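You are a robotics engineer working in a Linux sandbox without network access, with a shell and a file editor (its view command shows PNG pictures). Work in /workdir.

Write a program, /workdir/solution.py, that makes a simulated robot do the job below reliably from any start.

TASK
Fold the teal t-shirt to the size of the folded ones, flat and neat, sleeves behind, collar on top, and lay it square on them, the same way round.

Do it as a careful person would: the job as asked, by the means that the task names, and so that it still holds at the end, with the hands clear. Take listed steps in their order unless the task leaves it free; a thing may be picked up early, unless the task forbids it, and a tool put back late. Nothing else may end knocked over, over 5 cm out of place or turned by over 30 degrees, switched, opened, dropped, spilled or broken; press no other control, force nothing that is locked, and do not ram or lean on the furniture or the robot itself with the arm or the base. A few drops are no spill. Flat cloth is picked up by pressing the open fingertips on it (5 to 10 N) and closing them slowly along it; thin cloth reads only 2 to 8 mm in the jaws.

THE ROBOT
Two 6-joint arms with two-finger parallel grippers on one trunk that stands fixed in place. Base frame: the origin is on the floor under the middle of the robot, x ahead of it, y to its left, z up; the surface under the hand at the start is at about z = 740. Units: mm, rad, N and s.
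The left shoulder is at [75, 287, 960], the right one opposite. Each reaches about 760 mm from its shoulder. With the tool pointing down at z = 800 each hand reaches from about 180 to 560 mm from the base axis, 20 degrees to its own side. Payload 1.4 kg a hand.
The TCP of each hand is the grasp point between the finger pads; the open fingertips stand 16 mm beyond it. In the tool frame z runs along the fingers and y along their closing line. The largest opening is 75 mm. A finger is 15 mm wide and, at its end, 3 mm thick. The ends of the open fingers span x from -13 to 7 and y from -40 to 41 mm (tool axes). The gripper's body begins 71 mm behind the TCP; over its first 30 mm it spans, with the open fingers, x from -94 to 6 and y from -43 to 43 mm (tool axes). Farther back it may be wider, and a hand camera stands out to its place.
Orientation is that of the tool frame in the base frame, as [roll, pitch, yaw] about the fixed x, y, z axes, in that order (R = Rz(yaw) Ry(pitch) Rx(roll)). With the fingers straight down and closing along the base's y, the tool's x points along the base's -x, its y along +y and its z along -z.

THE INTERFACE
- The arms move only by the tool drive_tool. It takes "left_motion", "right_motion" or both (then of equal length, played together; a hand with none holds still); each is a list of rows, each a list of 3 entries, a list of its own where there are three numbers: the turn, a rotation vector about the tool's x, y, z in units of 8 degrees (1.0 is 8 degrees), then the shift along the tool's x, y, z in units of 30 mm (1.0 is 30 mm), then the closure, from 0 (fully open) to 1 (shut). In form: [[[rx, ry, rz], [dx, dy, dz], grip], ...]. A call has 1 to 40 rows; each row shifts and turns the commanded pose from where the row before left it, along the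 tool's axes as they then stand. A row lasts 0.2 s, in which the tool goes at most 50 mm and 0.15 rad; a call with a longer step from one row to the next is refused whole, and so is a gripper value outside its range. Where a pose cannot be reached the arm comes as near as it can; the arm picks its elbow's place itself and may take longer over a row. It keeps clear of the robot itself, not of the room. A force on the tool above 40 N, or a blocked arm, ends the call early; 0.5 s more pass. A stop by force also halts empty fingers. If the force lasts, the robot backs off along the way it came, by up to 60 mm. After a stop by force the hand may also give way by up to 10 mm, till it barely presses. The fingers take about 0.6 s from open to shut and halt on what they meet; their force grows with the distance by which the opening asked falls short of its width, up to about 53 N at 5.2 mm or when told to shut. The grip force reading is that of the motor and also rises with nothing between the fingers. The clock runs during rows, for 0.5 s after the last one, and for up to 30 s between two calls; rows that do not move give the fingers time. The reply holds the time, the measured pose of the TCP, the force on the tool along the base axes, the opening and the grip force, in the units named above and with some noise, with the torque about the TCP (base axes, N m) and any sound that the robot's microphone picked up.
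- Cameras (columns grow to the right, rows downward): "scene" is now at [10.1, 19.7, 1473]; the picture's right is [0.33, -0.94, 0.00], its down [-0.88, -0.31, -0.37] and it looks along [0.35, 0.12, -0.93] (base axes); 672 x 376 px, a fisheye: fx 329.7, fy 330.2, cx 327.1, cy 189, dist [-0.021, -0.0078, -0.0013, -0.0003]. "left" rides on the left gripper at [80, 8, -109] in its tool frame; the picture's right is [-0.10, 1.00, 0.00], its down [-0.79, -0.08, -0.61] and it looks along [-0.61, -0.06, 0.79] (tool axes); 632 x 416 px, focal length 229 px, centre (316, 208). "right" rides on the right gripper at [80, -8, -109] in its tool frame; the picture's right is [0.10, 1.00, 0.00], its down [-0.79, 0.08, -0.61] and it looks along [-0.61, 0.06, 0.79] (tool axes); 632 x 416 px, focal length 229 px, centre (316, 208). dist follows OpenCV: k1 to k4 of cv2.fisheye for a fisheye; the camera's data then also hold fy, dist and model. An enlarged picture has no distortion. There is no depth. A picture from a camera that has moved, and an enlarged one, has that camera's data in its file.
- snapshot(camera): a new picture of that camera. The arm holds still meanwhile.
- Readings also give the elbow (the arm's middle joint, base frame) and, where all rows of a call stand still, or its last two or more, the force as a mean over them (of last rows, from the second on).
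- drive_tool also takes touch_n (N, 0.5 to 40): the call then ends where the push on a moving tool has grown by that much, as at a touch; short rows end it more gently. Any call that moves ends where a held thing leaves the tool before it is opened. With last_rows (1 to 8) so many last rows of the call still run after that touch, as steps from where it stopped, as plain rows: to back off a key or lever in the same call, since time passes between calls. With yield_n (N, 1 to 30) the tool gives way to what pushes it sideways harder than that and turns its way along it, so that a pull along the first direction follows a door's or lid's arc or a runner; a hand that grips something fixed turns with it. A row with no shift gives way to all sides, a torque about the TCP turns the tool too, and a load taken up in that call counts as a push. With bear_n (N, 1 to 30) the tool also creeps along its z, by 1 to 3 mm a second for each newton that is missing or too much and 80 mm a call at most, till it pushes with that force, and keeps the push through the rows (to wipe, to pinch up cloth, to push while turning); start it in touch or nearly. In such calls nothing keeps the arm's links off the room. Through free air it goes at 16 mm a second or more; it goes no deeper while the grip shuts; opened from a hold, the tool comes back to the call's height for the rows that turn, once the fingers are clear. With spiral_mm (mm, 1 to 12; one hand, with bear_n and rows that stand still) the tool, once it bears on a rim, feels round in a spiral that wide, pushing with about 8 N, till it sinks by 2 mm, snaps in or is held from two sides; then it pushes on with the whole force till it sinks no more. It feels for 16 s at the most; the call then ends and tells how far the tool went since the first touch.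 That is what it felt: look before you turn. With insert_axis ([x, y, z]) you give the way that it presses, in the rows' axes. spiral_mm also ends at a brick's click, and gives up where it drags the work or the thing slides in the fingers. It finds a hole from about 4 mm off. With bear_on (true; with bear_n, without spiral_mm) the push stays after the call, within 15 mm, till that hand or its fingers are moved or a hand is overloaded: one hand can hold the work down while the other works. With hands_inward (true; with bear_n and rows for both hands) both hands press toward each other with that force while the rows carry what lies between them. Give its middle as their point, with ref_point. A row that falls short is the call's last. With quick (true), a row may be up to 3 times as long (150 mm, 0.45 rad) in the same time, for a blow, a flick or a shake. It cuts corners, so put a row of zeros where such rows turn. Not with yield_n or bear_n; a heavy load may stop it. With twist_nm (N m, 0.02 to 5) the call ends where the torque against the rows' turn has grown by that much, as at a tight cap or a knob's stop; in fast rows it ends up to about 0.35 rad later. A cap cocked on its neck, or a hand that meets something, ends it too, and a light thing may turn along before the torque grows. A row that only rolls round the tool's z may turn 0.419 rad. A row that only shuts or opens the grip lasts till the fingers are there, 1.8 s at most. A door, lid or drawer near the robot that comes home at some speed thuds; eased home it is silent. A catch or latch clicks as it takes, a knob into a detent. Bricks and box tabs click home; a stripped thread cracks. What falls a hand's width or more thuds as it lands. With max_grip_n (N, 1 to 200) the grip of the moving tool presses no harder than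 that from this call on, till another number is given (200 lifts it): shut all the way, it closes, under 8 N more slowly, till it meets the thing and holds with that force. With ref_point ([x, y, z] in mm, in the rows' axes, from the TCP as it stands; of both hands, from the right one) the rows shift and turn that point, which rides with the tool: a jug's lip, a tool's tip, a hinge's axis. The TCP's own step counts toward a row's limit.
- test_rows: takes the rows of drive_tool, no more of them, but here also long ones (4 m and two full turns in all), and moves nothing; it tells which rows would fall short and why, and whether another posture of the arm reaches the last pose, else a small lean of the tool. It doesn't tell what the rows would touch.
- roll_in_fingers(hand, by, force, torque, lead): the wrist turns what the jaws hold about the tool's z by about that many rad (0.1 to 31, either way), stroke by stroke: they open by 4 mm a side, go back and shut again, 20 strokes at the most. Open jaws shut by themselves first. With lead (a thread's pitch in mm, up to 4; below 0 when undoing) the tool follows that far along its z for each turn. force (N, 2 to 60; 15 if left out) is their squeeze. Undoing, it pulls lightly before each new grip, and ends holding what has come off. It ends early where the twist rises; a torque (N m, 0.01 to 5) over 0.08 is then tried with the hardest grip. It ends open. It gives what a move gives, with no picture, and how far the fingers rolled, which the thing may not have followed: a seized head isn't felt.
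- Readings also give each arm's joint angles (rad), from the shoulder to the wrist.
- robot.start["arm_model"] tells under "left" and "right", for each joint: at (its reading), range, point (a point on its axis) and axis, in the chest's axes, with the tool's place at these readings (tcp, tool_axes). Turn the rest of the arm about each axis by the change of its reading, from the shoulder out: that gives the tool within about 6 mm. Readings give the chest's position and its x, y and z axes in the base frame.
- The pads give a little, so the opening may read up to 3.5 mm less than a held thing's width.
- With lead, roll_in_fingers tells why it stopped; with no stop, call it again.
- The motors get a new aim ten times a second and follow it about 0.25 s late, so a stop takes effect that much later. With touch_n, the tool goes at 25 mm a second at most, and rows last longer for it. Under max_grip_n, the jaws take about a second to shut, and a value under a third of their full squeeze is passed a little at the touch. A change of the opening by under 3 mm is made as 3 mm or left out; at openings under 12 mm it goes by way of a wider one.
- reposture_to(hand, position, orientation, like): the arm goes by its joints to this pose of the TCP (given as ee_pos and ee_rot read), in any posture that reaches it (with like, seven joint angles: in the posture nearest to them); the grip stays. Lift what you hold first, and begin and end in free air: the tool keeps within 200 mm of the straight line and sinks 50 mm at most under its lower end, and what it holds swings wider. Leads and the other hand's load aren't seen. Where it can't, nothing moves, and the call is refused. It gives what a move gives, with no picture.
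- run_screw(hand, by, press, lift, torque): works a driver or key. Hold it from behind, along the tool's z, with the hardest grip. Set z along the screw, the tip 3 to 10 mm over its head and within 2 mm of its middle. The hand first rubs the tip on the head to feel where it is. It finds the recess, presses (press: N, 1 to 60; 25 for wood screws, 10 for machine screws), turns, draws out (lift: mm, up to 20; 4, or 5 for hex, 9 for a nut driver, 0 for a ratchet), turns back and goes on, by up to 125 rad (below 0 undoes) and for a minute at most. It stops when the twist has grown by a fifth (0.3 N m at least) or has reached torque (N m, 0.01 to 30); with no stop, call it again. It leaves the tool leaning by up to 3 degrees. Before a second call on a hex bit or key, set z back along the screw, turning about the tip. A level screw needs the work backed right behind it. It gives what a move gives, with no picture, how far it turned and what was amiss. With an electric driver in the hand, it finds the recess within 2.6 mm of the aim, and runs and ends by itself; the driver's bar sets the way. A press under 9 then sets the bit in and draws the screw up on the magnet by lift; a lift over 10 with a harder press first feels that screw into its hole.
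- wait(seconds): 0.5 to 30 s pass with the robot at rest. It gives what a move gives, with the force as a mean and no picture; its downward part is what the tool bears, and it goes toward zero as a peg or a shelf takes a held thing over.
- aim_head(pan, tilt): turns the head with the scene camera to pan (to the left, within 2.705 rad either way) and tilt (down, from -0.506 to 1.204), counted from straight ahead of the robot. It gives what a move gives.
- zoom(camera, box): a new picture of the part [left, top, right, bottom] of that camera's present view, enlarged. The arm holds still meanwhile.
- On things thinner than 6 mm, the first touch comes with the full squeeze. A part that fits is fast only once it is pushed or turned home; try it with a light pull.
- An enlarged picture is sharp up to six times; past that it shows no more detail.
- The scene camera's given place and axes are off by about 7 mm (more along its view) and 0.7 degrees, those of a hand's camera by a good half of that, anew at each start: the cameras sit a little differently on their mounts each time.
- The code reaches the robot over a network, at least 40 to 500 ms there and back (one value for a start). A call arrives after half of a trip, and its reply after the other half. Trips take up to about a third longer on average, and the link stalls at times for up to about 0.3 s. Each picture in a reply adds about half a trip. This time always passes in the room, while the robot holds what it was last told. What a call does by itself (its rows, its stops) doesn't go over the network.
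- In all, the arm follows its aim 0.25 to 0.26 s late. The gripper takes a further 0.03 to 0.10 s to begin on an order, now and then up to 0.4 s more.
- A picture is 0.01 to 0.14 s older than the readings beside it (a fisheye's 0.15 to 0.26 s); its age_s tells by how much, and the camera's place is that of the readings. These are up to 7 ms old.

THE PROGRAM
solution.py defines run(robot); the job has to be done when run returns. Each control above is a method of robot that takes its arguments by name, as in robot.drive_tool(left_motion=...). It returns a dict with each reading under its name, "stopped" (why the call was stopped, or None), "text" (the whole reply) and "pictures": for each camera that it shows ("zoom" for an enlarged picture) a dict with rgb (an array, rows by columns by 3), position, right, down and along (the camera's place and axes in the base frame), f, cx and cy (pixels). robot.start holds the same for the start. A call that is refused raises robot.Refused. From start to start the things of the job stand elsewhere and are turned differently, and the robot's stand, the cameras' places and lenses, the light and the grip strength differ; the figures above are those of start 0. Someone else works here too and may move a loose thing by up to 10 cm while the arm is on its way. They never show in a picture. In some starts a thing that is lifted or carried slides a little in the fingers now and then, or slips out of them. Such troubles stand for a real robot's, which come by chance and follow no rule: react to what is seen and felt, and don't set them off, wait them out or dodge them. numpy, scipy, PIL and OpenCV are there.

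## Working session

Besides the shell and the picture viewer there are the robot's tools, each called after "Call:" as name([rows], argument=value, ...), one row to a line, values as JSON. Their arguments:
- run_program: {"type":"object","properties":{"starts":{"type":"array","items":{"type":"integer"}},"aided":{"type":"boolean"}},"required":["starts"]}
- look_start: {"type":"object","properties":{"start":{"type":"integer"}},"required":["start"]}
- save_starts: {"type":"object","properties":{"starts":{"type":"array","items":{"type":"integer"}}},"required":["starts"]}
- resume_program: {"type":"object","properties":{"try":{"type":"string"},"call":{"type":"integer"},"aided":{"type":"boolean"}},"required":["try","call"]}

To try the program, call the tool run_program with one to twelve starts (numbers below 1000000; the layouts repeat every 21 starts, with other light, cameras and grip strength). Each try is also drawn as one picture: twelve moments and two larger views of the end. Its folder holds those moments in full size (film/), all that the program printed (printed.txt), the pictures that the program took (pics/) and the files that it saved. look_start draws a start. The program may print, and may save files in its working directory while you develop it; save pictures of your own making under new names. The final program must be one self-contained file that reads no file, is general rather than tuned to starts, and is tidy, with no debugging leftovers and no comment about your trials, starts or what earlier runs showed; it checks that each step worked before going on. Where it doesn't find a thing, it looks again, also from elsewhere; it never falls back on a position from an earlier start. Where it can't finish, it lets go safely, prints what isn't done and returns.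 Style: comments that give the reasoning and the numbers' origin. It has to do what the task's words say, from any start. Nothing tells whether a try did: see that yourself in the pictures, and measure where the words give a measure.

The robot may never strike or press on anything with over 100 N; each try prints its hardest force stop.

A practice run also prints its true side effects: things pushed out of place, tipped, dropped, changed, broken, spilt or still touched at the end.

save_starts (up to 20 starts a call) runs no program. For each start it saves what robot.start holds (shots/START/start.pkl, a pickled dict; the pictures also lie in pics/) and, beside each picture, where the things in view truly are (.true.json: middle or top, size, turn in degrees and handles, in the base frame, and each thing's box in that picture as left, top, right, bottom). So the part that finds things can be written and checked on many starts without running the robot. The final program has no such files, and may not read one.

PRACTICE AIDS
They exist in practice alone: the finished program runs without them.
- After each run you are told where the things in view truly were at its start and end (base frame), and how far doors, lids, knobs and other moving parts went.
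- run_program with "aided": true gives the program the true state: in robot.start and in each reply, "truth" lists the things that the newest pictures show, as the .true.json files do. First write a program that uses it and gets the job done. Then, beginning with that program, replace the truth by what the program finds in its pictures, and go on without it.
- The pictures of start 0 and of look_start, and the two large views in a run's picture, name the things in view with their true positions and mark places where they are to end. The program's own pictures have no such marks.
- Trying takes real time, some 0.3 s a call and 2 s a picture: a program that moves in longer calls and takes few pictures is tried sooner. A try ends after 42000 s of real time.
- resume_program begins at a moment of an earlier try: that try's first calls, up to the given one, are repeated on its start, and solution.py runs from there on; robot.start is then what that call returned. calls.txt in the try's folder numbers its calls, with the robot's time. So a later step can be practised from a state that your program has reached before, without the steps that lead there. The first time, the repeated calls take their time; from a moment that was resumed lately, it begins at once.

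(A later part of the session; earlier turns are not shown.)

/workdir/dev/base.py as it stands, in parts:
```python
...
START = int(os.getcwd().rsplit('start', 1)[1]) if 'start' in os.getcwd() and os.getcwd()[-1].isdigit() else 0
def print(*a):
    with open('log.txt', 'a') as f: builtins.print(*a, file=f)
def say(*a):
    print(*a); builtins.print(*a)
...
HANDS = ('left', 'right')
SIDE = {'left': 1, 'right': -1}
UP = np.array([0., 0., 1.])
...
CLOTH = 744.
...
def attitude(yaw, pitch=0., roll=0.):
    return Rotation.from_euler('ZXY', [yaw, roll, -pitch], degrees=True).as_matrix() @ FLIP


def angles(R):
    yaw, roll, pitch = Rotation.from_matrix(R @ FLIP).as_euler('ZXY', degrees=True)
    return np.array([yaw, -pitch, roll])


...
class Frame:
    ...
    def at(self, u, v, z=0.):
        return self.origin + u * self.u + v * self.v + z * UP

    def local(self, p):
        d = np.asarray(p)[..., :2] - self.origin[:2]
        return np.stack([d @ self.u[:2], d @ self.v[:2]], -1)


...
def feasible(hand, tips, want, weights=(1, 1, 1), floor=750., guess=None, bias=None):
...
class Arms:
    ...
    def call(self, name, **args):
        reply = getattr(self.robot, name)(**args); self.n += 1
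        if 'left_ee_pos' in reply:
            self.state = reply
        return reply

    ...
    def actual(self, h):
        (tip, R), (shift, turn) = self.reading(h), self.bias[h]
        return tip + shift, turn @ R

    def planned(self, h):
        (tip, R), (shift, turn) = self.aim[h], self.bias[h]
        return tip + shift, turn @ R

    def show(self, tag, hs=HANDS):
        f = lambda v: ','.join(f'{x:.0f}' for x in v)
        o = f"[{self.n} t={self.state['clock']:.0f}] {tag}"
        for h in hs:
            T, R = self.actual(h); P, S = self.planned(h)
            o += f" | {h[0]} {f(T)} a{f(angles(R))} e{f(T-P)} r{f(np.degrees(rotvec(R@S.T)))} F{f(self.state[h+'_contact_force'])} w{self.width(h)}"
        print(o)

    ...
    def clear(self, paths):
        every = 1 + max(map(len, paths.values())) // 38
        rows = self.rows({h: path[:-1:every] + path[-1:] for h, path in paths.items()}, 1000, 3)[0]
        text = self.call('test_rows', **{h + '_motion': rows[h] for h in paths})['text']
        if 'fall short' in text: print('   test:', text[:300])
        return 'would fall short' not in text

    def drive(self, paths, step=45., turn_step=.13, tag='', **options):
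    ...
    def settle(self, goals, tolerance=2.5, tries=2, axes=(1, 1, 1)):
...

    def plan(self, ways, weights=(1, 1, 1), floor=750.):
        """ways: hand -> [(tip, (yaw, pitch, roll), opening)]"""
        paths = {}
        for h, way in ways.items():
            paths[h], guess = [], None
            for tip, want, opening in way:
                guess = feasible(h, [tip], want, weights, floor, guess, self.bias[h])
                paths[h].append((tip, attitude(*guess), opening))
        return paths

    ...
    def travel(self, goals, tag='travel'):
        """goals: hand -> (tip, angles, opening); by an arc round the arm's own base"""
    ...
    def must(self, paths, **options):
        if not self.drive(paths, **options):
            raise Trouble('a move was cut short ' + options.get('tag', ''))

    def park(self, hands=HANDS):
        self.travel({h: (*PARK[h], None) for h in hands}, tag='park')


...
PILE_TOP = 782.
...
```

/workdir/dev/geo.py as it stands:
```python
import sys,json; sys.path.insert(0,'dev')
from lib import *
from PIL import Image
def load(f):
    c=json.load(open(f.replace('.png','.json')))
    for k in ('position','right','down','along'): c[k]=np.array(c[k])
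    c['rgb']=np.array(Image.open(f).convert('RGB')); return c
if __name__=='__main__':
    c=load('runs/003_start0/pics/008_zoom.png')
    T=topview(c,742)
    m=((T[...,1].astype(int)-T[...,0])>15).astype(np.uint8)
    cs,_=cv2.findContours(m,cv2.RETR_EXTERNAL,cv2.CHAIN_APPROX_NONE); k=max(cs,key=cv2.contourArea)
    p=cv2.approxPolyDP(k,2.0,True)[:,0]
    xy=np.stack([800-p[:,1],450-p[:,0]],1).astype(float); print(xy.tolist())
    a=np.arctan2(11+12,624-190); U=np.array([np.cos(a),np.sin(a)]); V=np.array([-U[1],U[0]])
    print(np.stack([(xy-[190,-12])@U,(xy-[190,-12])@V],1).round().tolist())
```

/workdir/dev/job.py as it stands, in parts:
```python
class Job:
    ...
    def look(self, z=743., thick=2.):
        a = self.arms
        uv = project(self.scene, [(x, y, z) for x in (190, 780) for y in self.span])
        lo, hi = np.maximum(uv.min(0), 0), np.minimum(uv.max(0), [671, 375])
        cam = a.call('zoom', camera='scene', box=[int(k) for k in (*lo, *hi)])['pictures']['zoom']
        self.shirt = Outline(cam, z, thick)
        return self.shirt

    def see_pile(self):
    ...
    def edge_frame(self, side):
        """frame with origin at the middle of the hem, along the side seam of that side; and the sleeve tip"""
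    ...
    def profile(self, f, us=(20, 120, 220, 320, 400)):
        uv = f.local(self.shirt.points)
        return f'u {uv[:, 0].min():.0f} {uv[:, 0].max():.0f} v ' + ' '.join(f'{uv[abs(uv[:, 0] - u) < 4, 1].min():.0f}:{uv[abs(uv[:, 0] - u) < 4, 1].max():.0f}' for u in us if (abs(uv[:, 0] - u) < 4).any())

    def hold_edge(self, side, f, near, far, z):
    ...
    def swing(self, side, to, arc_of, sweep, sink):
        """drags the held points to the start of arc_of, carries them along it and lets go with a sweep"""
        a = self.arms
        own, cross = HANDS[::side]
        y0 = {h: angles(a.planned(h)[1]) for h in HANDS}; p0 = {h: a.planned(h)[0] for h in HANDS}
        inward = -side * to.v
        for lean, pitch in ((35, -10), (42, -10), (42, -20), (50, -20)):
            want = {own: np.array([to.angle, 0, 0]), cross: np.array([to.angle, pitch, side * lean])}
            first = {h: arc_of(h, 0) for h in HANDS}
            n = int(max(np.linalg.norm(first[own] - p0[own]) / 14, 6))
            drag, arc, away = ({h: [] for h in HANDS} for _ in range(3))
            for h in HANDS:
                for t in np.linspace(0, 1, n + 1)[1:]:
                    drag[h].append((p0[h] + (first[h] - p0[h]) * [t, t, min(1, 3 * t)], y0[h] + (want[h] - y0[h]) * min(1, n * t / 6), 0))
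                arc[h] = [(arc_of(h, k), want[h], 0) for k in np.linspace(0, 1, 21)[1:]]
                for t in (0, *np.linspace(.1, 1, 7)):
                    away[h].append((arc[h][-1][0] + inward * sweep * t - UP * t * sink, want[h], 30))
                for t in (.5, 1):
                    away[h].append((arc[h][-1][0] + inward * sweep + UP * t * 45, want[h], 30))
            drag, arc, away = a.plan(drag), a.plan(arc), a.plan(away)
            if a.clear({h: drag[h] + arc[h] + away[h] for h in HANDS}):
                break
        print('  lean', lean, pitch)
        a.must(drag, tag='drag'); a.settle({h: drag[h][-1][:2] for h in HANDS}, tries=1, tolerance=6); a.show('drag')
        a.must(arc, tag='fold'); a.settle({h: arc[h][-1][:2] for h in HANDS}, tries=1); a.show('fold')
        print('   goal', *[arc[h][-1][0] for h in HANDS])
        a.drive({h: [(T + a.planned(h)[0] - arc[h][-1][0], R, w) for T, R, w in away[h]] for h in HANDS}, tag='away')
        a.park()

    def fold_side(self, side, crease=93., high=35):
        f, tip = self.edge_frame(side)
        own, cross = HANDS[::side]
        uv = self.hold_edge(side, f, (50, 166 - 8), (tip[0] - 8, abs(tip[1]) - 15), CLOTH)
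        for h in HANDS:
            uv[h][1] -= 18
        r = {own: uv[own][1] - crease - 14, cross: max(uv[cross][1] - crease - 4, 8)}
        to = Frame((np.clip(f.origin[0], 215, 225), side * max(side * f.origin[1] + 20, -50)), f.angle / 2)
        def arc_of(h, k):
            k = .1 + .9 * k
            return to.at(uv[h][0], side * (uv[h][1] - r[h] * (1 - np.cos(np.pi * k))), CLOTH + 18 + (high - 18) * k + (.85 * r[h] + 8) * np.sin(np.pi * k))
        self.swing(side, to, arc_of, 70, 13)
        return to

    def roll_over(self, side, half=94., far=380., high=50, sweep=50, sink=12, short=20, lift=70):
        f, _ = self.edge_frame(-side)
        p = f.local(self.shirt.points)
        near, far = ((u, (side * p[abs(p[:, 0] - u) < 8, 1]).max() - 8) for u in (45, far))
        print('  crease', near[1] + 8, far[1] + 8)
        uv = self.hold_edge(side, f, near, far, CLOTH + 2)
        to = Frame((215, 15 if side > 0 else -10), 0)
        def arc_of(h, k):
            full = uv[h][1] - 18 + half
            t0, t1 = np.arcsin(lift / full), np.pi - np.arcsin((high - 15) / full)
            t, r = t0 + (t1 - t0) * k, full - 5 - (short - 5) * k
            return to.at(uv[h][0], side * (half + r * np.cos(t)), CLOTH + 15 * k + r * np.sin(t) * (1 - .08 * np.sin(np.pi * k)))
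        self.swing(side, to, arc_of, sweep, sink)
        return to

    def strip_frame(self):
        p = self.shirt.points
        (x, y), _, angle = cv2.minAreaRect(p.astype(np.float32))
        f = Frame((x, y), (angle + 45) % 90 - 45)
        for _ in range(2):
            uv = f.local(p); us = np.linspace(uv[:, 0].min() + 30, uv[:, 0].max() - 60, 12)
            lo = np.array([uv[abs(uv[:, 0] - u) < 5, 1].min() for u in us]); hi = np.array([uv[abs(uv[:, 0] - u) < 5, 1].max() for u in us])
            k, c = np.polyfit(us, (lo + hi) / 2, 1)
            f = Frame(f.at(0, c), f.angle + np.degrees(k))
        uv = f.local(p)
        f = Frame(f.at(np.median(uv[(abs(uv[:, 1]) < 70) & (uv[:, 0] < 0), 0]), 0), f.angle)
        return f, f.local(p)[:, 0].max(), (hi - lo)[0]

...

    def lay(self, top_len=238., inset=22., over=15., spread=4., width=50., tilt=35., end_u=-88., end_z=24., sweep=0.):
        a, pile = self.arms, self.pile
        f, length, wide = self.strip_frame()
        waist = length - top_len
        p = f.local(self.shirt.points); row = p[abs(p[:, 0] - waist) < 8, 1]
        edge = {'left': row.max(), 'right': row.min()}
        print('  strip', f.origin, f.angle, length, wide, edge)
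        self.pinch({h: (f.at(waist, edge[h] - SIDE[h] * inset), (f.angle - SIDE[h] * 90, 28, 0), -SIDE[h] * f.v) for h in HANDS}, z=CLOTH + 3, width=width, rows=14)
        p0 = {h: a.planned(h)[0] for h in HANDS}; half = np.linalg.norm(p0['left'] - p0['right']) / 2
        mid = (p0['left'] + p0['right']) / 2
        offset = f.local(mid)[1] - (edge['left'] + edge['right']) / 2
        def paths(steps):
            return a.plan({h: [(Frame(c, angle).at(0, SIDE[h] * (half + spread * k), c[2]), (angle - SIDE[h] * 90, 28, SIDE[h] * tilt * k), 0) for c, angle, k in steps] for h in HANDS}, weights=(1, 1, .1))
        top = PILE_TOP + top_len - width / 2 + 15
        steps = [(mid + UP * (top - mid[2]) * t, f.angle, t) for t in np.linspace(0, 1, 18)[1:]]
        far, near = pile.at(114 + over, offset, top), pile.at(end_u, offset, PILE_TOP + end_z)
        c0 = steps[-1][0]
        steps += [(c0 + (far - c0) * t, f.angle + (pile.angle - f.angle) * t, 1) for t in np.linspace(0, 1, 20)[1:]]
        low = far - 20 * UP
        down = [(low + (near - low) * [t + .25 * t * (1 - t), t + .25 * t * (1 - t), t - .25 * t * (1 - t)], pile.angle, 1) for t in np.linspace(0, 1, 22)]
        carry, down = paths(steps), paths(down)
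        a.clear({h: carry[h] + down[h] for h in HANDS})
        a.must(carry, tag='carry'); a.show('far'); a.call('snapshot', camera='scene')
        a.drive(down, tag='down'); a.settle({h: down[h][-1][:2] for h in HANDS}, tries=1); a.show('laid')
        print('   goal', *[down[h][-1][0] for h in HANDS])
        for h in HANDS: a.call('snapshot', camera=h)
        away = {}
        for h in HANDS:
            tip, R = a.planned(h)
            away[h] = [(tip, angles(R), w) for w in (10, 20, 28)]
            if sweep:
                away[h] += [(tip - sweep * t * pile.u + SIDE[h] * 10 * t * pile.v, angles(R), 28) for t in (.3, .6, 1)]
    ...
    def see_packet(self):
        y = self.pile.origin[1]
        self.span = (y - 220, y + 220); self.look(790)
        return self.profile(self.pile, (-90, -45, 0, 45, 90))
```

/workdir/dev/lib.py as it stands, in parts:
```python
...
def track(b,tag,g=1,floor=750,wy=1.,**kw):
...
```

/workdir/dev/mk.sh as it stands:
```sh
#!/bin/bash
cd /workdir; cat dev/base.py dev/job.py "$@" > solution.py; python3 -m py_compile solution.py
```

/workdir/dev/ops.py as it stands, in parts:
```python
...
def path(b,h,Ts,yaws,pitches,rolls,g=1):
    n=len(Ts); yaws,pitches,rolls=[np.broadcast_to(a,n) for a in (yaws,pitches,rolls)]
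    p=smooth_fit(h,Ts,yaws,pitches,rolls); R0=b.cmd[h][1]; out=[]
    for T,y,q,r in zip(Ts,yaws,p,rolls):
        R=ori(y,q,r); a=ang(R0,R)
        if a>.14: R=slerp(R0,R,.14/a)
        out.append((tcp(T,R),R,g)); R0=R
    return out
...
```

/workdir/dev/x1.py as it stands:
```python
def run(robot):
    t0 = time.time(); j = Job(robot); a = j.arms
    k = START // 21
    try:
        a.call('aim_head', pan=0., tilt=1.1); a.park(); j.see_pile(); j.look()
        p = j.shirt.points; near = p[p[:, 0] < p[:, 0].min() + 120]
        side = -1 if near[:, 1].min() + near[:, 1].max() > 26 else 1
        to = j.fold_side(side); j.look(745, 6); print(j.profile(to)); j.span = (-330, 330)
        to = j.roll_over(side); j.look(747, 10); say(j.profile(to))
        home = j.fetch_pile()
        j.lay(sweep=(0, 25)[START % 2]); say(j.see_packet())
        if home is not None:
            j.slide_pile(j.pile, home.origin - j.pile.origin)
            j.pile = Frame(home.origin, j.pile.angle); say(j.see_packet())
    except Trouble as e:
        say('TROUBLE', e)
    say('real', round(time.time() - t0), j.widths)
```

View /workdir/pics/sheet.png

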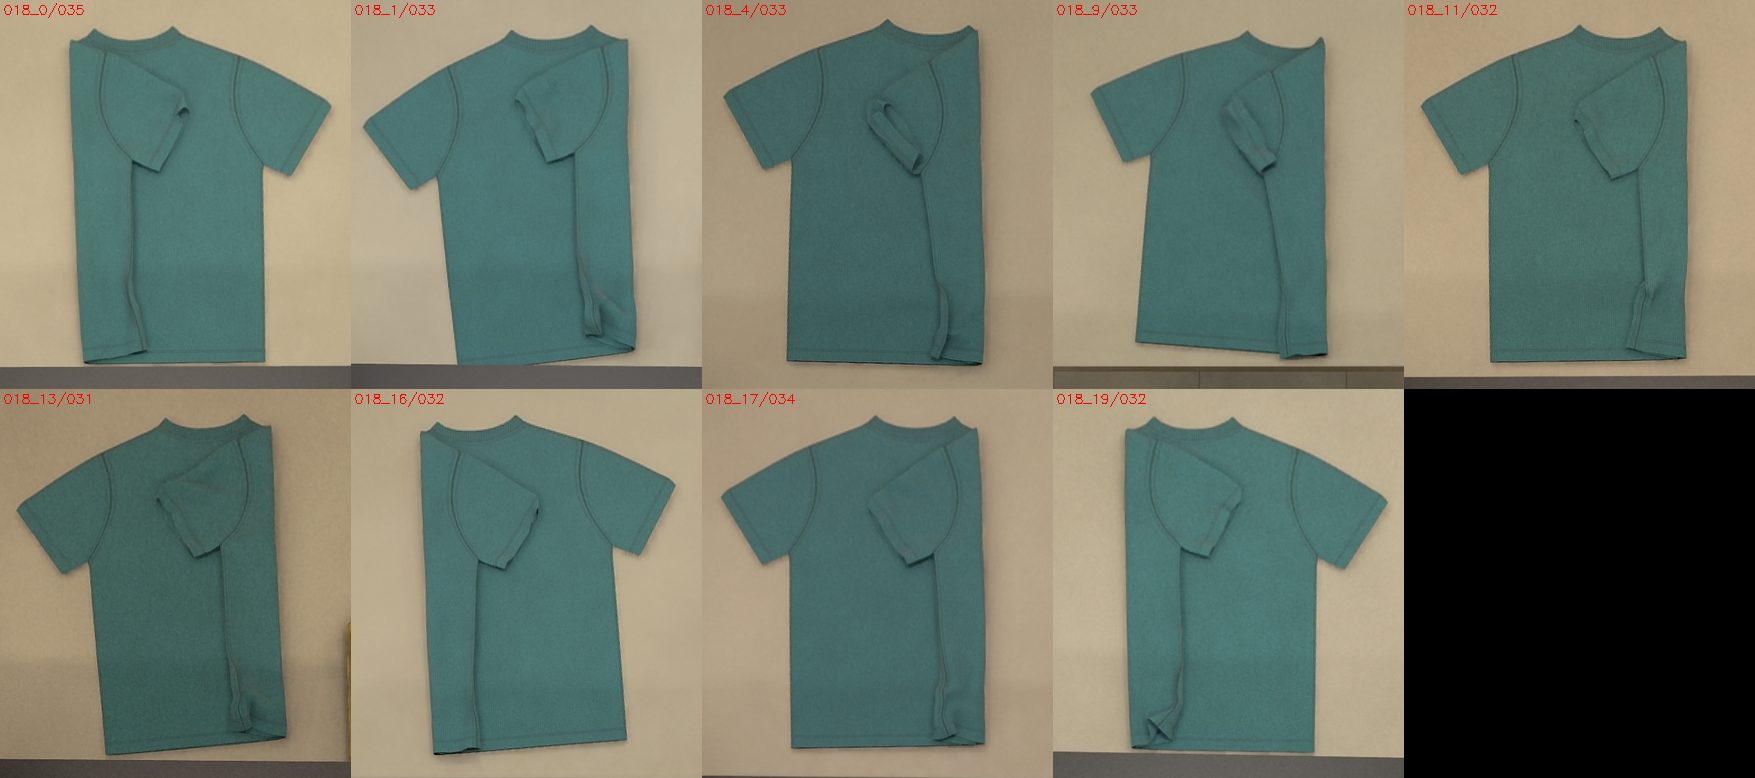

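```bash
cd /workdir
python3 - <<'E'
s=open('/workdir/dev/base.py').read()
s=s.replace('''    def plan(self, ways,''','''    def track(self, paths, parts, tag=''):
        count = len(next(iter(paths.values())))
        ends = np.linspace(0, count, parts + 1).astype(int)
        lag = {h: np.zeros(3) for h in paths}
        for i, k in zip(ends, ends[1:]):
            new = {h: .8 * np.clip(self.planned(h)[0] - self.actual(h)[0], -25, 25) for h in paths}
            self.must({h: [(T + lag[h] + (new[h] - lag[h]) * min(1, (j + 1) / 3), R, w) for j, (T, R, w) in enumerate(path[i:k])] for h, path in paths.items()}, tag=tag)
            lag = new
            print('   track', tag, *[self.actual(h)[0] - path[k - 1][0] for h, path in paths.items()])

    def plan(self, ways,''')
open('/workdir/dev/base.py','w').write(s)
s=open('/workdir/dev/job.py').read()
s=s.replace("for lean, pitch in ((35, -10), (42, -10), (42, -20), (50, -20)):","for lean, pitch in ((35, -10), (35, 0), (45, 0), (28, 0)):")
s=s.replace("def fold_side(self, side, crease=93., high=35):","def fold_side(self, side, crease=85., high=35):")
s=s.replace("(50, 166 - 8), (tip[0]","(38, 166 - 8), (tip[0]")
s=s.replace("to = Frame((np.clip(f.origin[0], 215, 225), side * max(side * f.origin[1] + 20, -50)), f.angle / 2)","to = Frame((f.origin[0], side * max(side * f.origin[1] + 20, -50)), f.angle)")
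a=s.index('    def roll_over'); b=s.index('    def strip_frame')
s=s[:a]+'''    def roll_over(self, side, far=380., high=50, sweep=50, sink=12, short=17, lift=70):
        f, _ = self.edge_frame(-side)
        p = f.local(self.shirt.points)
        near, far = ((u, (side * p[abs(p[:, 0] - u) < 8, 1]).max() - 8) for u in (45, far))
        print('  crease', near[1] + 8, far[1] + 8)
        uv = self.hold_edge(side, f, near, far, CLOTH + 2)
        to = Frame((max(f.origin[0], 210), 15 if side > 0 else -20), 0)
        def arc_of(h, k):
            c = uv[h][1] + 8
            top = c + 65
            t0, t1 = np.arcsin(lift / top), np.pi - np.arcsin(high / top)
            t = t0 + (t1 - t0) * k
            return to.at(uv[h][0], side * np.interp(-np.cos(t), (-np.cos(t0), -np.cos(t1)), (154 + c, short - c)), CLOTH + top * np.sin(t))
        self.swing(side, to, arc_of, sweep, sink)
        return to

    def press_slide(self, spots, z, shift, force, turn=0.):
        a = self.arms
        a.travel({h: (np.array([*p[:2], z + 40]), (yaw, 0, 0), 75) for h, (p, yaw) in spots.items()})
        low = a.plan({h: [(np.array([*p[:2], z + 12]), (yaw, 0, 0), 75)] for h, (p, yaw) in spots.items()}, (1, 1, 10))
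        a.must(low, step=20, tag='low')
        a.must({h: [(*a.planned(h), 75)] * 6 for h in spots}, bear_n=force, tag='press'); a.show('press', list(spots))
        ts = np.linspace(0, 1, 2 + int(np.linalg.norm(shift) / 7))[1:]
        a.drive(a.plan({h: [(a.planned(h)[0] + shift * t, (yaw + turn * t, 0, 0), 75) for t in ts] for h, (p, yaw) in spots.items()}, (1, 1, 10)), bear_n=force, tag='slide'); a.show('slid', list(spots))
        a.drive({h: [(a.planned(h)[0] + 45 * UP, a.planned(h)[1], 75)] for h in spots}, step=20)
        a.park(list(spots))

'''+s[b:]
s=s.replace("sweep=0.):","sweep=0., lean=28.):").replace("SIDE[h] * 90, 28,","SIDE[h] * 90, lean,")
s=s.replace("a.must(carry, tag='carry'); a.show('far')","a.track(carry, 3, 'carry'); a.show('far')")
s=s.replace("a.drive(down, tag='down'); a.settle({h: down[h][-1][:2] for h in HANDS}, tries=1); a.show('laid')","a.track(down, 2, 'down'); a.settle({h: down[h][-1][:2] for h in HANDS}, tries=1, tolerance=5); a.show('laid')")
open('/workdir/dev/job.py','w').write(s)
E
cat > dev/x3.py <<'E'


def probe(j):
    import re
    a = j.arms
    def first(paths):
        rows = a.rows(paths, 1000, 3)[0]
        t = a.call('test_rows', **{h + '_motion': rows[h] for h in paths})['text']
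        m = re.findall(r'\(row (\d+): ([^;]*)', t)
        return min(((int(n), w[-16:]) for n, w in m), default=(99, ''))
    P = lambda h, p, w: (np.array(p, float), attitude(*feasible(h, [np.array(p, float)], w)), 0)
    ys = np.arange(-100, 200, 10.)
    for xn, cross, own in [(255, c, (0, 0, 0)) for c in [(0, -10, -35), (0, 0, -35), (0, -10, -25), (0, -10, -15), (0, -10, -45), (20, -10, -35), (-20, -10, -35), (-20, 5, -35), (-40, 15, -35)]] + \
            [(255, (0, -10, -35), o) for o in [(0, 35, 0), (0, 20, -15), (0, 20, 25), (25, 20, 0)]] + [(235, (0, -10, -35), (0, 0, 0)), (275, (0, -10, -35), (0, 0, 0))]:
        L = [P('left', (300, 100, 880), cross), P('left', (xn, -35, 790), cross)]
        R = [P('right', (400, -400, 880), own), P('right', (530, -200, 830), own)] + [P('right', (535, y, 800), own) for y in ys]
        n, why = first({'left': L, 'right': R})
        print('fold', xn, cross, own, angles(L[1][1]), 'fails at y', ys[min(n - 3, len(ys) - 1)] if n > 2 else n, why)
    gaps = np.arange(160, 20, -6.)
    for lean, tl, tr, z in [(28, 0, 0, 750), (35, 0, 0, 750), (40, 0, 0, 750), (28, 35, 35, 810), (28, 0, 35, 810), (28, 60, 35, 1000), (38, 60, 35, 1000), (38, 35, 35, 810)]:
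        y = 0 if z < 800 else -250
        n, why = first({h: [(np.array([420., y + SIDE[h] * g / 2, z + dz]), attitude(-SIDE[h] * 90, lean, SIDE[h] * t), 50 if z < 800 else 0) for g, dz in [(300, 30), *[(g, 0) for g in gaps]]] for h, t in (('left', tl), ('right', tr))})
        print('waist', lean, tl, tr, z, 'fails at gap', gaps[min(n - 2, len(gaps) - 1)] if n > 1 else n, why)
    xs = np.arange(320, 150, -6.)
    for h, y in (('left', -170), ('right', -300), ('right', -400)):
        for tilt in (35, 20, 0, -15, -30):
            n, why = first({h: [(np.array([x, y, z]), attitude(-SIDE[h] * 90, 32, SIDE[h] * tilt), 25) for x, z in [(350, 880), *[(x, 806) for x in xs]]]})
            print('plate', h, y, tilt, 'fails at x', xs[min(n - 2, len(xs) - 1)] if n > 1 else n, why)


def run(robot):
    t0 = time.time(); j = Job(robot); a = j.arms
    k, layout = divmod(START, 21)
    try:
        a.call('aim_head', pan=0., tilt=1.1); a.park(); j.see_pile(); j.look()
        if layout == 9:
            probe(j)
            f, _ = j.edge_frame(1)
            j.press_slide({h: (f.at(35, SIDE[h] * 95), 0) for h in HANDS}, CLOTH, np.array([-55., 0, 0]), 7)
            j.look(); j.edge_frame(1)
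            j.press_slide({'right': (j.pile.origin, j.pile.angle)}, PILE_TOP, np.array([-70., 0, 0]), 6, 10)
            return
        if layout == 19:
            j.press_slide({'right': (j.pile.origin, j.pile.angle)}, PILE_TOP, np.array([50., 80, 0]), (10, 18)[k], -10)
            return
        p = j.shirt.points; near = p[p[:, 0] < p[:, 0].min() + 120]
        side = -1 if near[:, 1].min() + near[:, 1].max() > 26 else 1
        to = j.fold_side(side); j.look(745, 6); print(j.profile(to)); j.span = (-330, 330)
        v = (k + layout) % 3
        to = j.roll_over(side, **[{}, dict(high=30, sweep=30, sink=5, short=10), dict(high=35, sweep=0, sink=0, short=2)][v]); j.look(747, 10); say('roll', v, j.profile(to))
        j.see_pile()
        j.lay(**[dict(inset=18, lean=28, spread=6), dict(inset=36, lean=32, spread=5), dict(inset=50, lean=38, spread=4)][k]); say(j.see_packet())
    except Trouble as e:
        say('TROUBLE', e)
    say('real', round(time.time() - t0), j.widths)
E
dev/mk.sh dev/x3.py
```

```text
(no output)
```

Call:
run_program(starts=[9,19,40,11,32,53,16,37,58,17,38,59])

```text
start 9: the program ran to its end; ended at 44 s after 55 calls; force stops 0; side effects: guest pile was pushed out of place; picture: runs/019_start9/film.png
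truly, at the start (base frame, mm): teal t-shirt middle [521.0, 51.0, 742.0], its own corners (two of the hem, then the upper outer ends) [[299.0, -128.0, 742.0], [281.0, 205.0, 742.0], [623.0, 309.0, 743.0], [649.0, -195.0, 743.0]], the middle of its top edge [724.0, 61.0, 742.0], 100% lying open; folded white t-shirt middle [481.0, -329.0, 771.0], turned -103.0 degrees; folded yellow t-shirt middle [491.0, -330.0, 750.0], turned -106.0 degrees
truly, at the end (base frame, mm): teal t-shirt middle [474.0, 52.0, 742.0], its own corners (two of the hem, then the upper outer ends) [[252.0, -126.0, 742.0], [233.0, 203.0, 741.0], [574.0, 310.0, 743.0], [603.0, -193.0, 742.0]], the middle of its top edge [677.0, 64.0, 742.0], 100% lying open; folded white t-shirt middle [426.0, -323.0, 771.0], turned -95.0 degrees; folded yellow t-shirt middle [436.0, -325.0, 750.0], turned -97.0 degrees

start 19: the program ran to its end; ended at 18 s after 10 calls; force stops 0; side effects: guest pile was pushed out of place; picture: runs/019_start19/film.png
truly, at the start (base frame, mm): teal t-shirt middle [416.0, -50.0, 742.0], its own corners (two of the hem, then the upper outer ends) [[199.0, -235.0, 742.0], [172.0, 97.0, 742.0], [510.0, 210.0, 743.0], [551.0, -293.0, 743.0]], the middle of its top edge [618.0, -34.0, 742.0], 100% lying open; folded white t-shirt middle [324.0, -491.0, 771.0], turned -79.0 degrees; folded yellow t-shirt middle [335.0, -479.0, 750.0], turned -82.0 degrees
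truly, at the end (base frame, mm): teal t-shirt middle [416.0, -50.0, 742.0], its own corners (two of the hem, then the upper outer ends) [[199.0, -235.0, 742.0], [172.0, 97.0, 742.0], [510.0, 210.0, 743.0], [551.0, -293.0, 743.0]], the middle of its top edge [618.0, -34.0, 742.0], 100% lying open; folded white t-shirt middle [364.0, -421.0, 771.0], turned -88.0 degrees; folded yellow t-shirt middle [374.0, -416.0, 750.0], turned -91.0 degrees

start 40: the program ran to its end; ended at 22 s after 10 calls; force stops 0; side effects: guest pile was pushed out of place; picture: runs/019_start40/film.png
truly, at the start (base frame, mm): teal t-shirt middle [416.0, -50.0, 742.0], its own corners (two of the hem, then the upper outer ends) [[199.0, -235.0, 742.0], [172.0, 97.0, 742.0], [510.0, 210.0, 743.0], [551.0, -293.0, 743.0]], the middle of its top edge [618.0, -34.0, 742.0], 100% lying open; folded white t-shirt middle [324.0, -491.0, 771.0], turned -79.0 degrees; folded yellow t-shirt middle [335.0, -479.0, 750.0], turned -82.0 degrees
truly, at the end (base frame, mm): teal t-shirt middle [416.0, -50.0, 742.0], its own corners (two of the hem, then the upper outer ends) [[199.0, -235.0, 742.0], [172.0, 97.0, 742.0], [510.0, 210.0, 743.0], [551.0, -293.0, 743.0]], the middle of its top edge [618.0, -34.0, 742.0], 100% lying open; folded white t-shirt middle [350.0, -419.0, 771.0], turned -90.0 degrees; folded yellow t-shirt middle [360.0, -417.0, 750.0], turned -93.0 degrees

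start 11: the program ran to its end; ended at 170 s after 71 calls; force stops 0; side effects: none; picture: runs/019_start11/film.png
truly, at the start (base frame, mm): teal t-shirt middle [451.0, 48.0, 742.0], its own corners (two of the hem, then the upper outer ends) [[217.0, -115.0, 742.0], [222.0, 218.0, 742.0], [569.0, 299.0, 743.0], [562.0, -206.0, 743.0]], the middle of its top edge [654.0, 45.0, 742.0], 100% lying open; folded white t-shirt middle [337.0, -369.0, 771.0], turned -98.0 degrees; folded yellow t-shirt middle [347.0, -373.0, 750.0], turned -101.0 degrees
truly, at the end (base frame, mm): teal t-shirt middle [330.0, -381.0, 791.0], its own corners (two of the hem, then the upper outer ends) [[450.0, -298.0, 781.0], [342.0, -457.0, 754.0], [401.0, -391.0, 784.0], [423.0, -370.0, 784.0]], the middle of its top edge [450.0, -412.0, 767.0], 33% lying open; folded white t-shirt middle [330.0, -359.0, 771.0], turned -97.0 degrees; folded yellow t-shirt middle [339.0, -363.0, 750.0], turned -100.0 degrees
roll 2 u -17 425 v -87:99 -92:98 -95:93 -95:88 -96:82
u -129 130 v -106:82 -115:93 -113:91 -106:101 -84:106
real 1722 [2.1, 3.9, 3.3, 4.2, 3.6, 4.5]

start 32: the program ran to its end; ended at 174 s after 69 calls; force stops 1, the hardest at 40 N; side effects: guest tee is still touched; picture: runs/019_start32/film.png
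truly, at the start (base frame, mm): teal t-shirt middle [451.0, 48.0, 742.0], its own corners (two of the hem, then the upper outer ends) [[217.0, -115.0, 742.0], [222.0, 218.0, 742.0], [569.0, 299.0, 743.0], [562.0, -206.0, 743.0]], the middle of its top edge [654.0, 45.0, 742.0], 100% lying open; folded white t-shirt middle [337.0, -369.0, 771.0], turned -98.0 degrees; folded yellow t-shirt middle [347.0, -373.0, 750.0], turned -101.0 degrees
truly, at the end (base frame, mm): teal t-shirt middle [445.0, -29.0, 749.0], its own corners (two of the hem, then the upper outer ends) [[245.0, 46.0, 742.0], [235.0, 18.0, 742.0], [579.0, 23.0, 741.0], [531.0, -92.0, 745.0]], the middle of its top edge [628.0, -51.0, 742.0], 45% lying open; folded yellow t-shirt middle [347.0, -373.0, 750.0], turned -101.0 degrees; folded white t-shirt middle [337.0, -369.0, 771.0], turned -98.0 degrees
roll 0 u -1 438 v -90:71 -87:77 -92:77 -97:79 -99:77
TROUBLE a move was cut short near
real 1666 [2.4, 3.4, 2.4, 3.7, 12.6, 12.9, 12.9, 13.3]

start 53: the program ran to its end; ended at 175 s after 69 calls; force stops 0; side effects: none; picture: runs/019_start53/film.png
truly, at the start (base frame, mm): teal t-shirt middle [451.0, 48.0, 742.0], its own corners (two of the hem, then the upper outer ends) [[217.0, -115.0, 742.0], [222.0, 218.0, 742.0], [569.0, 299.0, 743.0], [562.0, -206.0, 743.0]], the middle of its top edge [654.0, 45.0, 742.0], 100% lying open; folded white t-shirt middle [337.0, -369.0, 771.0], turned -98.0 degrees; folded yellow t-shirt middle [347.0, -373.0, 750.0], turned -101.0 degrees
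truly, at the end (base frame, mm): teal t-shirt middle [328.0, -368.0, 793.0], its own corners (two of the hem, then the upper outer ends) [[441.0, -347.0, 788.0], [350.0, -430.0, 786.0], [402.0, -381.0, 787.0], [393.0, -396.0, 793.0]], the middle of its top edge [446.0, -394.0, 771.0], 32% lying open; folded white t-shirt middle [328.0, -354.0, 771.0], turned -98.0 degrees; folded yellow t-shirt middle [337.0, -358.0, 750.0], turned -101.0 degrees
roll 1 u -22 414 v -90:94 -92:86 -95:87 -95:90 -96:89
u -123 118 v -81:89 -97:108 -109:100 -94:103 -69:106
real 1731 [2.4, 3.1, 3.6, 3.1, 6.6, 6.3]

start 16: the program ran to its end; ended at 167 s after 70 calls; force stops 0; side effects: guest tee is still touched; picture: runs/019_start16/film.png
truly, at the start (base frame, mm): teal t-shirt middle [471.0, 0.0, 742.0], its own corners (two of the hem, then the upper outer ends) [[249.0, -178.0, 742.0], [231.0, 154.0, 742.0], [573.0, 258.0, 743.0], [599.0, -246.0, 743.0]], the middle of its top edge [674.0, 11.0, 742.0], 100% lying open; folded white t-shirt middle [381.0, -400.0, 771.0], turned -85.0 degrees; folded yellow t-shirt middle [393.0, -392.0, 750.0], turned -87.0 degrees
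truly, at the end (base frame, mm): teal t-shirt middle [405.0, -379.0, 809.0], its own corners (two of the hem, then the upper outer ends) [[479.0, -323.0, 781.0], [458.0, -432.0, 785.0], [463.0, -422.0, 784.0], [492.0, -360.0, 778.0]], the middle of its top edge [515.0, -351.0, 763.0], 26% lying open; folded white t-shirt middle [381.0, -400.0, 771.0], turned -85.0 degrees; folded yellow t-shirt middle [393.0, -392.0, 750.0], turned -87.0 degrees
roll 1 u -1 439 v -88:94 -85:93 -84:96 -84:95 -82:94
TROUBLE a move was cut short down
real 1594 [0.0, 2.0, 1.6, 2.0, 1.8, 6.1, 3.4]

start 37: the program ran to its end; ended at 153 s after 61 calls; force stops 0; side effects: guest tee is still touched; picture: runs/019_start37/film.png
truly, at the start (base frame, mm): teal t-shirt middle [471.0, 0.0, 742.0], its own corners (two of the hem, then the upper outer ends) [[249.0, -178.0, 742.0], [231.0, 154.0, 742.0], [573.0, 258.0, 743.0], [599.0, -246.0, 743.0]], the middle of its top edge [674.0, 11.0, 742.0], 100% lying open; folded white t-shirt middle [381.0, -400.0, 771.0], turned -85.0 degrees; folded yellow t-shirt middle [393.0, -392.0, 750.0], turned -87.0 degrees
truly, at the end (base frame, mm): teal t-shirt middle [391.0, -411.0, 810.0], its own corners (two of the hem, then the upper outer ends) [[475.0, -360.0, 785.0], [442.0, -441.0, 792.0], [447.0, -406.0, 796.0], [472.0, -381.0, 787.0]], the middle of its top edge [506.0, -434.0, 770.0], 27% lying open; folded white t-shirt middle [381.0, -400.0, 771.0], turned -85.0 degrees; folded yellow t-shirt middle [393.0, -392.0, 750.0], turned -87.0 degrees
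roll 2 u -1 443 v -113:87 -105:90 -106:92 -105:91 -96:87
TROUBLE a move was cut short down
real 1562 [4.6, 3.6, 5.3, 3.1, 6.0, 6.0]

start 58: the program ran to its end; ended at 161 s after 59 calls; force stops 0; side effects: guest tee is still touched; picture: runs/019_start58/film.png
truly, at the start (base frame, mm): teal t-shirt middle [471.0, 0.0, 742.0], its own corners (two of the hem, then the upper outer ends) [[249.0, -178.0, 742.0], [231.0, 154.0, 742.0], [573.0, 258.0, 743.0], [599.0, -246.0, 743.0]], the middle of its top edge [674.0, 11.0, 742.0], 100% lying open; folded white t-shirt middle [381.0, -400.0, 771.0], turned -85.0 degrees; folded yellow t-shirt middle [393.0, -392.0, 750.0], turned -87.0 degrees
truly, at the end (base frame, mm): teal t-shirt middle [514.0, -388.0, 922.0], its own corners (two of the hem, then the upper outer ends) [[484.0, -362.0, 799.0], [508.0, -422.0, 841.0], [517.0, -382.0, 850.0], [509.0, -399.0, 857.0]], the middle of its top edge [524.0, -393.0, 812.0], 11% lying open; folded white t-shirt middle [381.0, -400.0, 771.0], turned -85.0 degrees; folded yellow t-shirt middle [393.0, -392.0, 750.0], turned -87.0 degrees
roll 0 u -8 443 v -105:89 -91:93 -93:94 -92:95 -90:95
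TROUBLE a move was cut short carry
real 1577 [3.1, 3.4, 3.9, 3.9, 6.2, 5.7]

start 17: the program ran to its end; ended at 179 s after 65 calls; force stops 0; side effects: none; picture: runs/019_start17/film.png
truly, at the start (base frame, mm): teal t-shirt middle [471.0, 101.0, 742.0], its own corners (two of the hem, then the upper outer ends) [[249.0, -78.0, 742.0], [231.0, 255.0, 742.0], [573.0, 359.0, 743.0], [599.0, -146.0, 743.0]], the middle of its top edge [674.0, 111.0, 742.0], 100% lying open; folded white t-shirt middle [372.0, -275.0, 771.0], turned -99.0 degrees; folded yellow t-shirt middle [382.0, -278.0, 750.0], turned -101.0 degrees
truly, at the end (base frame, mm): teal t-shirt middle [355.0, -274.0, 796.0], its own corners (two of the hem, then the upper outer ends) [[432.0, -194.0, 788.0], [425.0, -328.0, 784.0], [419.0, -264.0, 785.0], [413.0, -297.0, 802.0]], the middle of its top edge [474.0, -291.0, 783.0], 30% lying open; folded white t-shirt middle [372.0, -275.0, 771.0], turned -99.0 degrees; folded yellow t-shirt middle [382.0, -278.0, 750.0], turned -101.0 degrees
roll 2 u 8 449 v -77:111 -81:103 -85:91 -86:82 -86:77
u -123 117 v -92:84 -96:96 -103:103 -106:107 -103:97
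real 1756 [2.0, 3.1, 3.4, 3.7, 4.8, 6.5]

start 38: the program ran to its end; ended at 157 s after 68 calls; force stops 0; side effects: none; picture: runs/019_start38/film.png
truly, at the start (base frame, mm): teal t-shirt middle [471.0, 101.0, 742.0], its own corners (two of the hem, then the upper outer ends) [[249.0, -78.0, 742.0], [231.0, 255.0, 742.0], [573.0, 359.0, 743.0], [599.0, -146.0, 743.0]], the middle of its top edge [674.0, 111.0, 742.0], 100% lying open; folded white t-shirt middle [372.0, -275.0, 771.0], turned -99.0 degrees; folded yellow t-shirt middle [382.0, -278.0, 750.0], turned -101.0 degrees
truly, at the end (base frame, mm): teal t-shirt middle [363.0, -271.0, 794.0], its own corners (two of the hem, then the upper outer ends) [[462.0, -202.0, 787.0], [433.0, -359.0, 786.0], [435.0, -256.0, 789.0], [415.0, -303.0, 793.0]], the middle of its top edge [475.0, -280.0, 783.0], 30% lying open; folded white t-shirt middle [372.0, -275.0, 771.0], turned -99.0 degrees; folded yellow t-shirt middle [382.0, -278.0, 750.0], turned -101.0 degrees
roll 0 u 2 454 v -90:108 -88:105 -89:100 -87:96 -85:97
u -111 120 v -88:92 -97:103 -102:111 -110:113 -105:110
real 1582 [3.0, 3.7, 4.6, 3.0, 6.0, 6.0]

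start 59: the program ran to its end; ended at 132 s after 58 calls; force stops 0; side effects: guest tee is still touched; picture: runs/019_start59/film.png
truly, at the start (base frame, mm): teal t-shirt middle [471.0, 100.0, 742.0], its own corners (two of the hem, then the upper outer ends) [[249.0, -78.0, 742.0], [231.0, 254.0, 742.0], [573.0, 358.0, 743.0], [599.0, -146.0, 743.0]], the middle of its top edge [674.0, 111.0, 742.0], 100% lying open; folded white t-shirt middle [372.0, -275.0, 771.0], turned -99.0 degrees; folded yellow t-shirt middle [382.0, -278.0, 750.0], turned -101.0 degrees
truly, at the end (base frame, mm): teal t-shirt middle [484.0, -209.0, 917.0], its own corners (two of the hem, then the upper outer ends) [[472.0, -121.0, 824.0], [455.0, -271.0, 829.0], [476.0, -210.0, 827.0], [489.0, -218.0, 861.0]], the middle of its top edge [506.0, -203.0, 801.0], 11% lying open; folded white t-shirt middle [375.0, -271.0, 771.0], turned -98.0 degrees; folded yellow t-shirt middle [384.0, -275.0, 750.0], turned -101.0 degrees
roll 1 u -6 444 v -81:108 -87:96 -92:88 -96:81 -97:78
TROUBLE a move was cut short carry
real 1231 [2.9, 2.2, 2.2, 2.9, 5.0, 6.1]
```

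```bash
cd /workdir
cut -c1-170 runs/019_start9/log.txt | grep -v "reg d"; for s in 16 37 58 59 32; do echo == $s; tail -n 9 runs/019_start$s/log.txt | grep -v "reg d" | cut -c1-200; done; python3 dev/ends.py 019 9 .8 '[2]' 748 '(260,135)'; cp pics/sheet.png pics/a.png; python3 dev/ends.py 019 4 1.4 '[3]' 790 '(165,165)'
```

```text
  pile [ 457.4 -312.3    0. ] -13.1 [205.8 170.2]
fold 255 (0, -10, -35) (0, 0, 0) [  0. -10. -35.] fails at y 170.0 et the other arm
fold 255 (0, 0, -35) (0, 0, 0) [ -0.   -2.7 -32.1] fails at y 190.0 et the other arm
fold 255 (0, -10, -25) (0, 0, 0) [  0. -10. -25.] fails at y 150.0 et the other arm
fold 255 (0, -10, -15) (0, 0, 0) [  0. -10. -15.] fails at y 140.0 et the other arm
fold 255 (0, -10, -45) (0, 0, 0) [ -1.1 -11.6 -44.2] fails at y 40.0 et the other arm
fold 255 (20, -10, -35) (0, 0, 0) [ 20. -10. -35.] fails at y 190.0 
fold 255 (-20, -10, -35) (0, 0, 0) [-20. -10. -35.] fails at y -30.0 et the other arm
fold 255 (-20, 5, -35) (0, 0, 0) [-21.    3.5 -34.9] fails at y 160.0 et the other arm
fold 255 (-40, 15, -35) (0, 0, 0) [-40.1  14.8 -35. ] fails at y 160.0 et the other arm
fold 255 (0, -10, -35) (0, 35, 0) [  0. -10. -35.] fails at y 120.0 et the other arm
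fold 255 (0, -10, -35) (0, 20, -15) [  0. -10. -35.] fails at y 110.0 et the other arm
fold 255 (0, -10, -35) (0, 20, 25) [  0. -10. -35.] fails at y 170.0 et the other arm
fold 255 (0, -10, -35) (25, 20, 0) [  0. -10. -35.] fails at y 150.0 et the other arm
fold 235 (0, -10, -35) (0, 0, 0) [  0. -10. -35.] fails at y 190.0 et the other arm
fold 275 (0, -10, -35) (0, 0, 0) [  0. -10. -35.] fails at y 140.0 et the other arm
waist 28 0 0 750 fails at gap 22.0 
waist 35 0 0 750 fails at gap 22.0 
waist 40 0 0 750 fails at gap 22.0 
waist 28 35 35 810 fails at gap 1 at the shoulder)
waist 28 0 35 810 fails at gap 1 at the shoulder)
waist 28 60 35 1000 fails at gap 1 at the shoulder)
waist 38 60 35 1000 fails at gap 1 at the shoulder)
waist 38 35 35 810 fails at gap 1 at the shoulder)
plate left -170 35 fails at x 272.0 the robot's body
plate left -170 20 fails at x 242.0 the robot's body
plate left -170 0 fails at x 218.0 the robot's body
plate left -170 -15 fails at x 200.0 the robot's body
plate left -170 -30 fails at x 1 at the shoulder)
plate right -300 35 fails at x 278.0 at the shoulder)
plate right -300 20 fails at x 248.0 the robot's body
plate right -300 0 fails at x 218.0 the robot's body
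plate right -300 -15 fails at x 200.0 the robot's body
plate right -300 -30 fails at x 1 at the shoulder)
plate right -400 35 fails at x 1 at the shoulder)
plate right -400 20 fails at x 1 at the shoulder)
plate right -400 0 fails at x 1 at the shoulder)
plate right -400 -15 fails at x 314.0 at the shoulder)
plate right -400 -30 fails at x 1 at the shoulder)
  frame [280.   37.2   0. ] 2.8 tip [320.1 254.4] top 426.0
[45 t=23] press | l 309,133,743 a-0,-0,-0 e0,0,0 r0,0,0 F-1,1,3 w75.1 | r 318,-56,743 a0,-0,0 e0,0,0 r0,0,0 F0,-2,9 w75.1
[46 t=25] slid | l 259,130,743 a1,-10,-1 e0,0,0 r0,0,0 F-0,0,3 w75.1 | r 271,-52,744 a-0,-7,0 e0,0,0 r0,0,0 F1,-1,8 w75.1
  frame [234.8  35.6   0. ] 3.4 tip [321.7 254. ] top 427.0
[52 t=37] press | r 451,-317,779 a-13,-1,-1 e0,0,0 r0,0,0 F-1,-0,4 w75.1
[53 t=40] slid | r 391,-315,776 a-5,2,0 e0,0,0 r0,0,0 F4,-1,8 w74.8
== 16
   track carry [-0.4 -2.2 -7.6] [-1.9  2.5 -9.7]
   track carry [-0.9 -3.8 -3.4] [ 1.2 -2.1  2.1]
   track carry [  2.3   5.  -15.5] [-6.3  2.4  3. ]
[67 t=162] far | l 498,-313,994 a-107,26,80 e1,0,-23 r2,2,1 F-2,2,0 w4.0 | r 501,-452,1013 a88,21,-45 e-7,2,-2 r-1,2,-1 F4,-2,0 w3.1
   track down [ 1.2 -4.5  4.6] [ 2.2 -4.4  1. ]
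[70 t=167] down | l 324,-330,858 a-92,32,54 e47,3,41 r4,-24,4 F-1,4,1 w4.0 | r 338,-467,869 a90,8,-77 e44,5,62 r5,14,4 F-0,-0,2 w3.1
    ! right hand out of reach, approached as far as the arm can: row 8 (row 8: joint 3, 4 at its end (1 is at the shoulder); short by 6.0 mm and 0.105 rad)
TROUBLE a move was cut short down
real 1594 [0.0, 2.0, 1.6, 2.0, 1.8, 6.1, 3.4]
== 37
   track carry [ -2.9   0.9 -10.2] [ -4.1   0.3 -12.8]
   track carry [ 1.2 -9.6 -1.2] [  1.6 -11.   -0.9]
   track carry [  5.6   6.8 -21.9] [-8.7  9.3  5.5]
[58 t=146] far | l 507,-320,988 a-140,7,86 e5,-0,-29 r3,3,2 F-4,6,1 w5.5 | r 503,-430,1016 a87,25,-40 e-10,1,-3 r-2,2,-1 F2,-2,1 w5.5
   track down [-2.8 -4.6  3.1] [ 2. -4.  0.]
[61 t=153] down | l 340,-328,856 a-86,38,57 e55,15,36 r4,-22,10 F4,27,8 w5.3 | r 330,-481,865 a90,-3,-61 e29,-26,57 r-33,-90,-4 F-4,-25,-9 w5.0
    ! right hand out of reach, approached as far as the arm can: row 12 (row 12: the arm would meet the other arm; short by 1.0 mm and 0.122 rad)
TROUBLE a move was cut short down
real 1562 [4.6, 3.6, 5.3, 3.1, 6.0, 6.0]
== 58
  nosolve left [ 461.6 -364.   962. ] [-68.9 -31.6  53.6] 0 -0.02
   test: left hand would fall short: row 19, 20 (row 19: the arm is stretched; short by 22.0 mm and 0.017 rad; another posture of the arm reaches the last pose)
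right hand would fall short: row 22, 23, 24, 25, 26, 27, 28, 29, 30 (row 22: joint 6 at its end (1 is at the shoulder); short by 23.0 mm and 0.052 r
   track carry [ -2.    2.  -14.3] [ -3.5  -3.4 -17. ]
   track carry [ 1.8 -5.3 -6.2] [1.9 1.  5. ]
[59 t=160] carry | l 512,-342,1004 a107,-98,88 e1,14,-20 r1,1,2 F-1,2,2 w4.4 | r 508,-423,1018 a89,29,-50 e-12,13,1 r-2,10,-2 F3,-2,1 w5.5
    ! left hand out of reach, approached as far as the arm can: row 17 (row 17: the arm is stretched; short by 5.0 mm and 0.0 rad)
TROUBLE a move was cut short carry
real 1577 [3.1, 3.4, 3.9, 3.9, 6.2, 5.7]
== 59
   landed left [ 3.  -5.5 11.3] [-93.   40.1   0. ] [-93.4  38.    0. ]
   landed right [ 1.7  0.7 10.2] [87.4 39.1 -0.8] [86.6 38.   0. ]
[54 t=123] PINCH | l 461,3,757 a-94,42,1 e0,0,0 r0,0,0 F0,3,11 w5.0 | r 455,-55,757 a87,40,-1 e0,0,0 r0,0,0 F1,-2,12 w6.1
   track carry [ -2.5  12.  -18.8] [ -6.9 -10.2 -18.4]
   track carry [  9.9  12.9 -10.3] [  1.2 -22.1  -9.1]
[58 t=131] carry | l 496,-153,1007 a-96,29,34 e-3,131,-23 r11,23,11 F3,17,7 w4.7 | r 484,-259,1009 a85,27,-34 e-16,54,-20 r-9,2,-4 F-4,-18,-8 w5.8
    ! left hand out of reach, approached as far as the arm can: row 6 (row 6: the arm is stretched; short by 14.0 mm and 0.017 rad)
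TROUBLE a move was cut short carry
real 1231 [2.9, 2.2, 2.2, 2.9, 5.0, 6.1]
== 32
   landed left [ 5.1 18.6 12.4] [-87.5  29.4   0.1] [-90.6  32.    0. ]
   landed right [-21.1 -19.3   8.6] [90.8 29.3  3.8] [89.4 32.   0. ]
[64 t=168] PINCH | l 418,36,759 a-88,29,0 e0,0,0 r0,0,0 F4,12,7 w12.9 | r 390,-89,756 a90,30,4 e0,0,0 r0,0,0 F-4,-11,6 w13.3
[69 t=174] near | l 416,45,758 a-87,26,-1 e5,30,-3 r6,1,3 F3,8,7 w49.6 | r 379,-98,758 a92,26,5 e-32,-29,-3 r-6,5,3 F-1,-8,6 w50.3
    ! stopped in row 3 (right hand): the arm was blocked (hand on the other arm); the commanded pose is now the measured one
TROUBLE a move was cut short near
real 1666 [2.4, 3.4, 2.4, 3.7, 12.6, 12.9, 12.9, 13.3]
(415, 1935, 3)
(460, 1840, 3)
```

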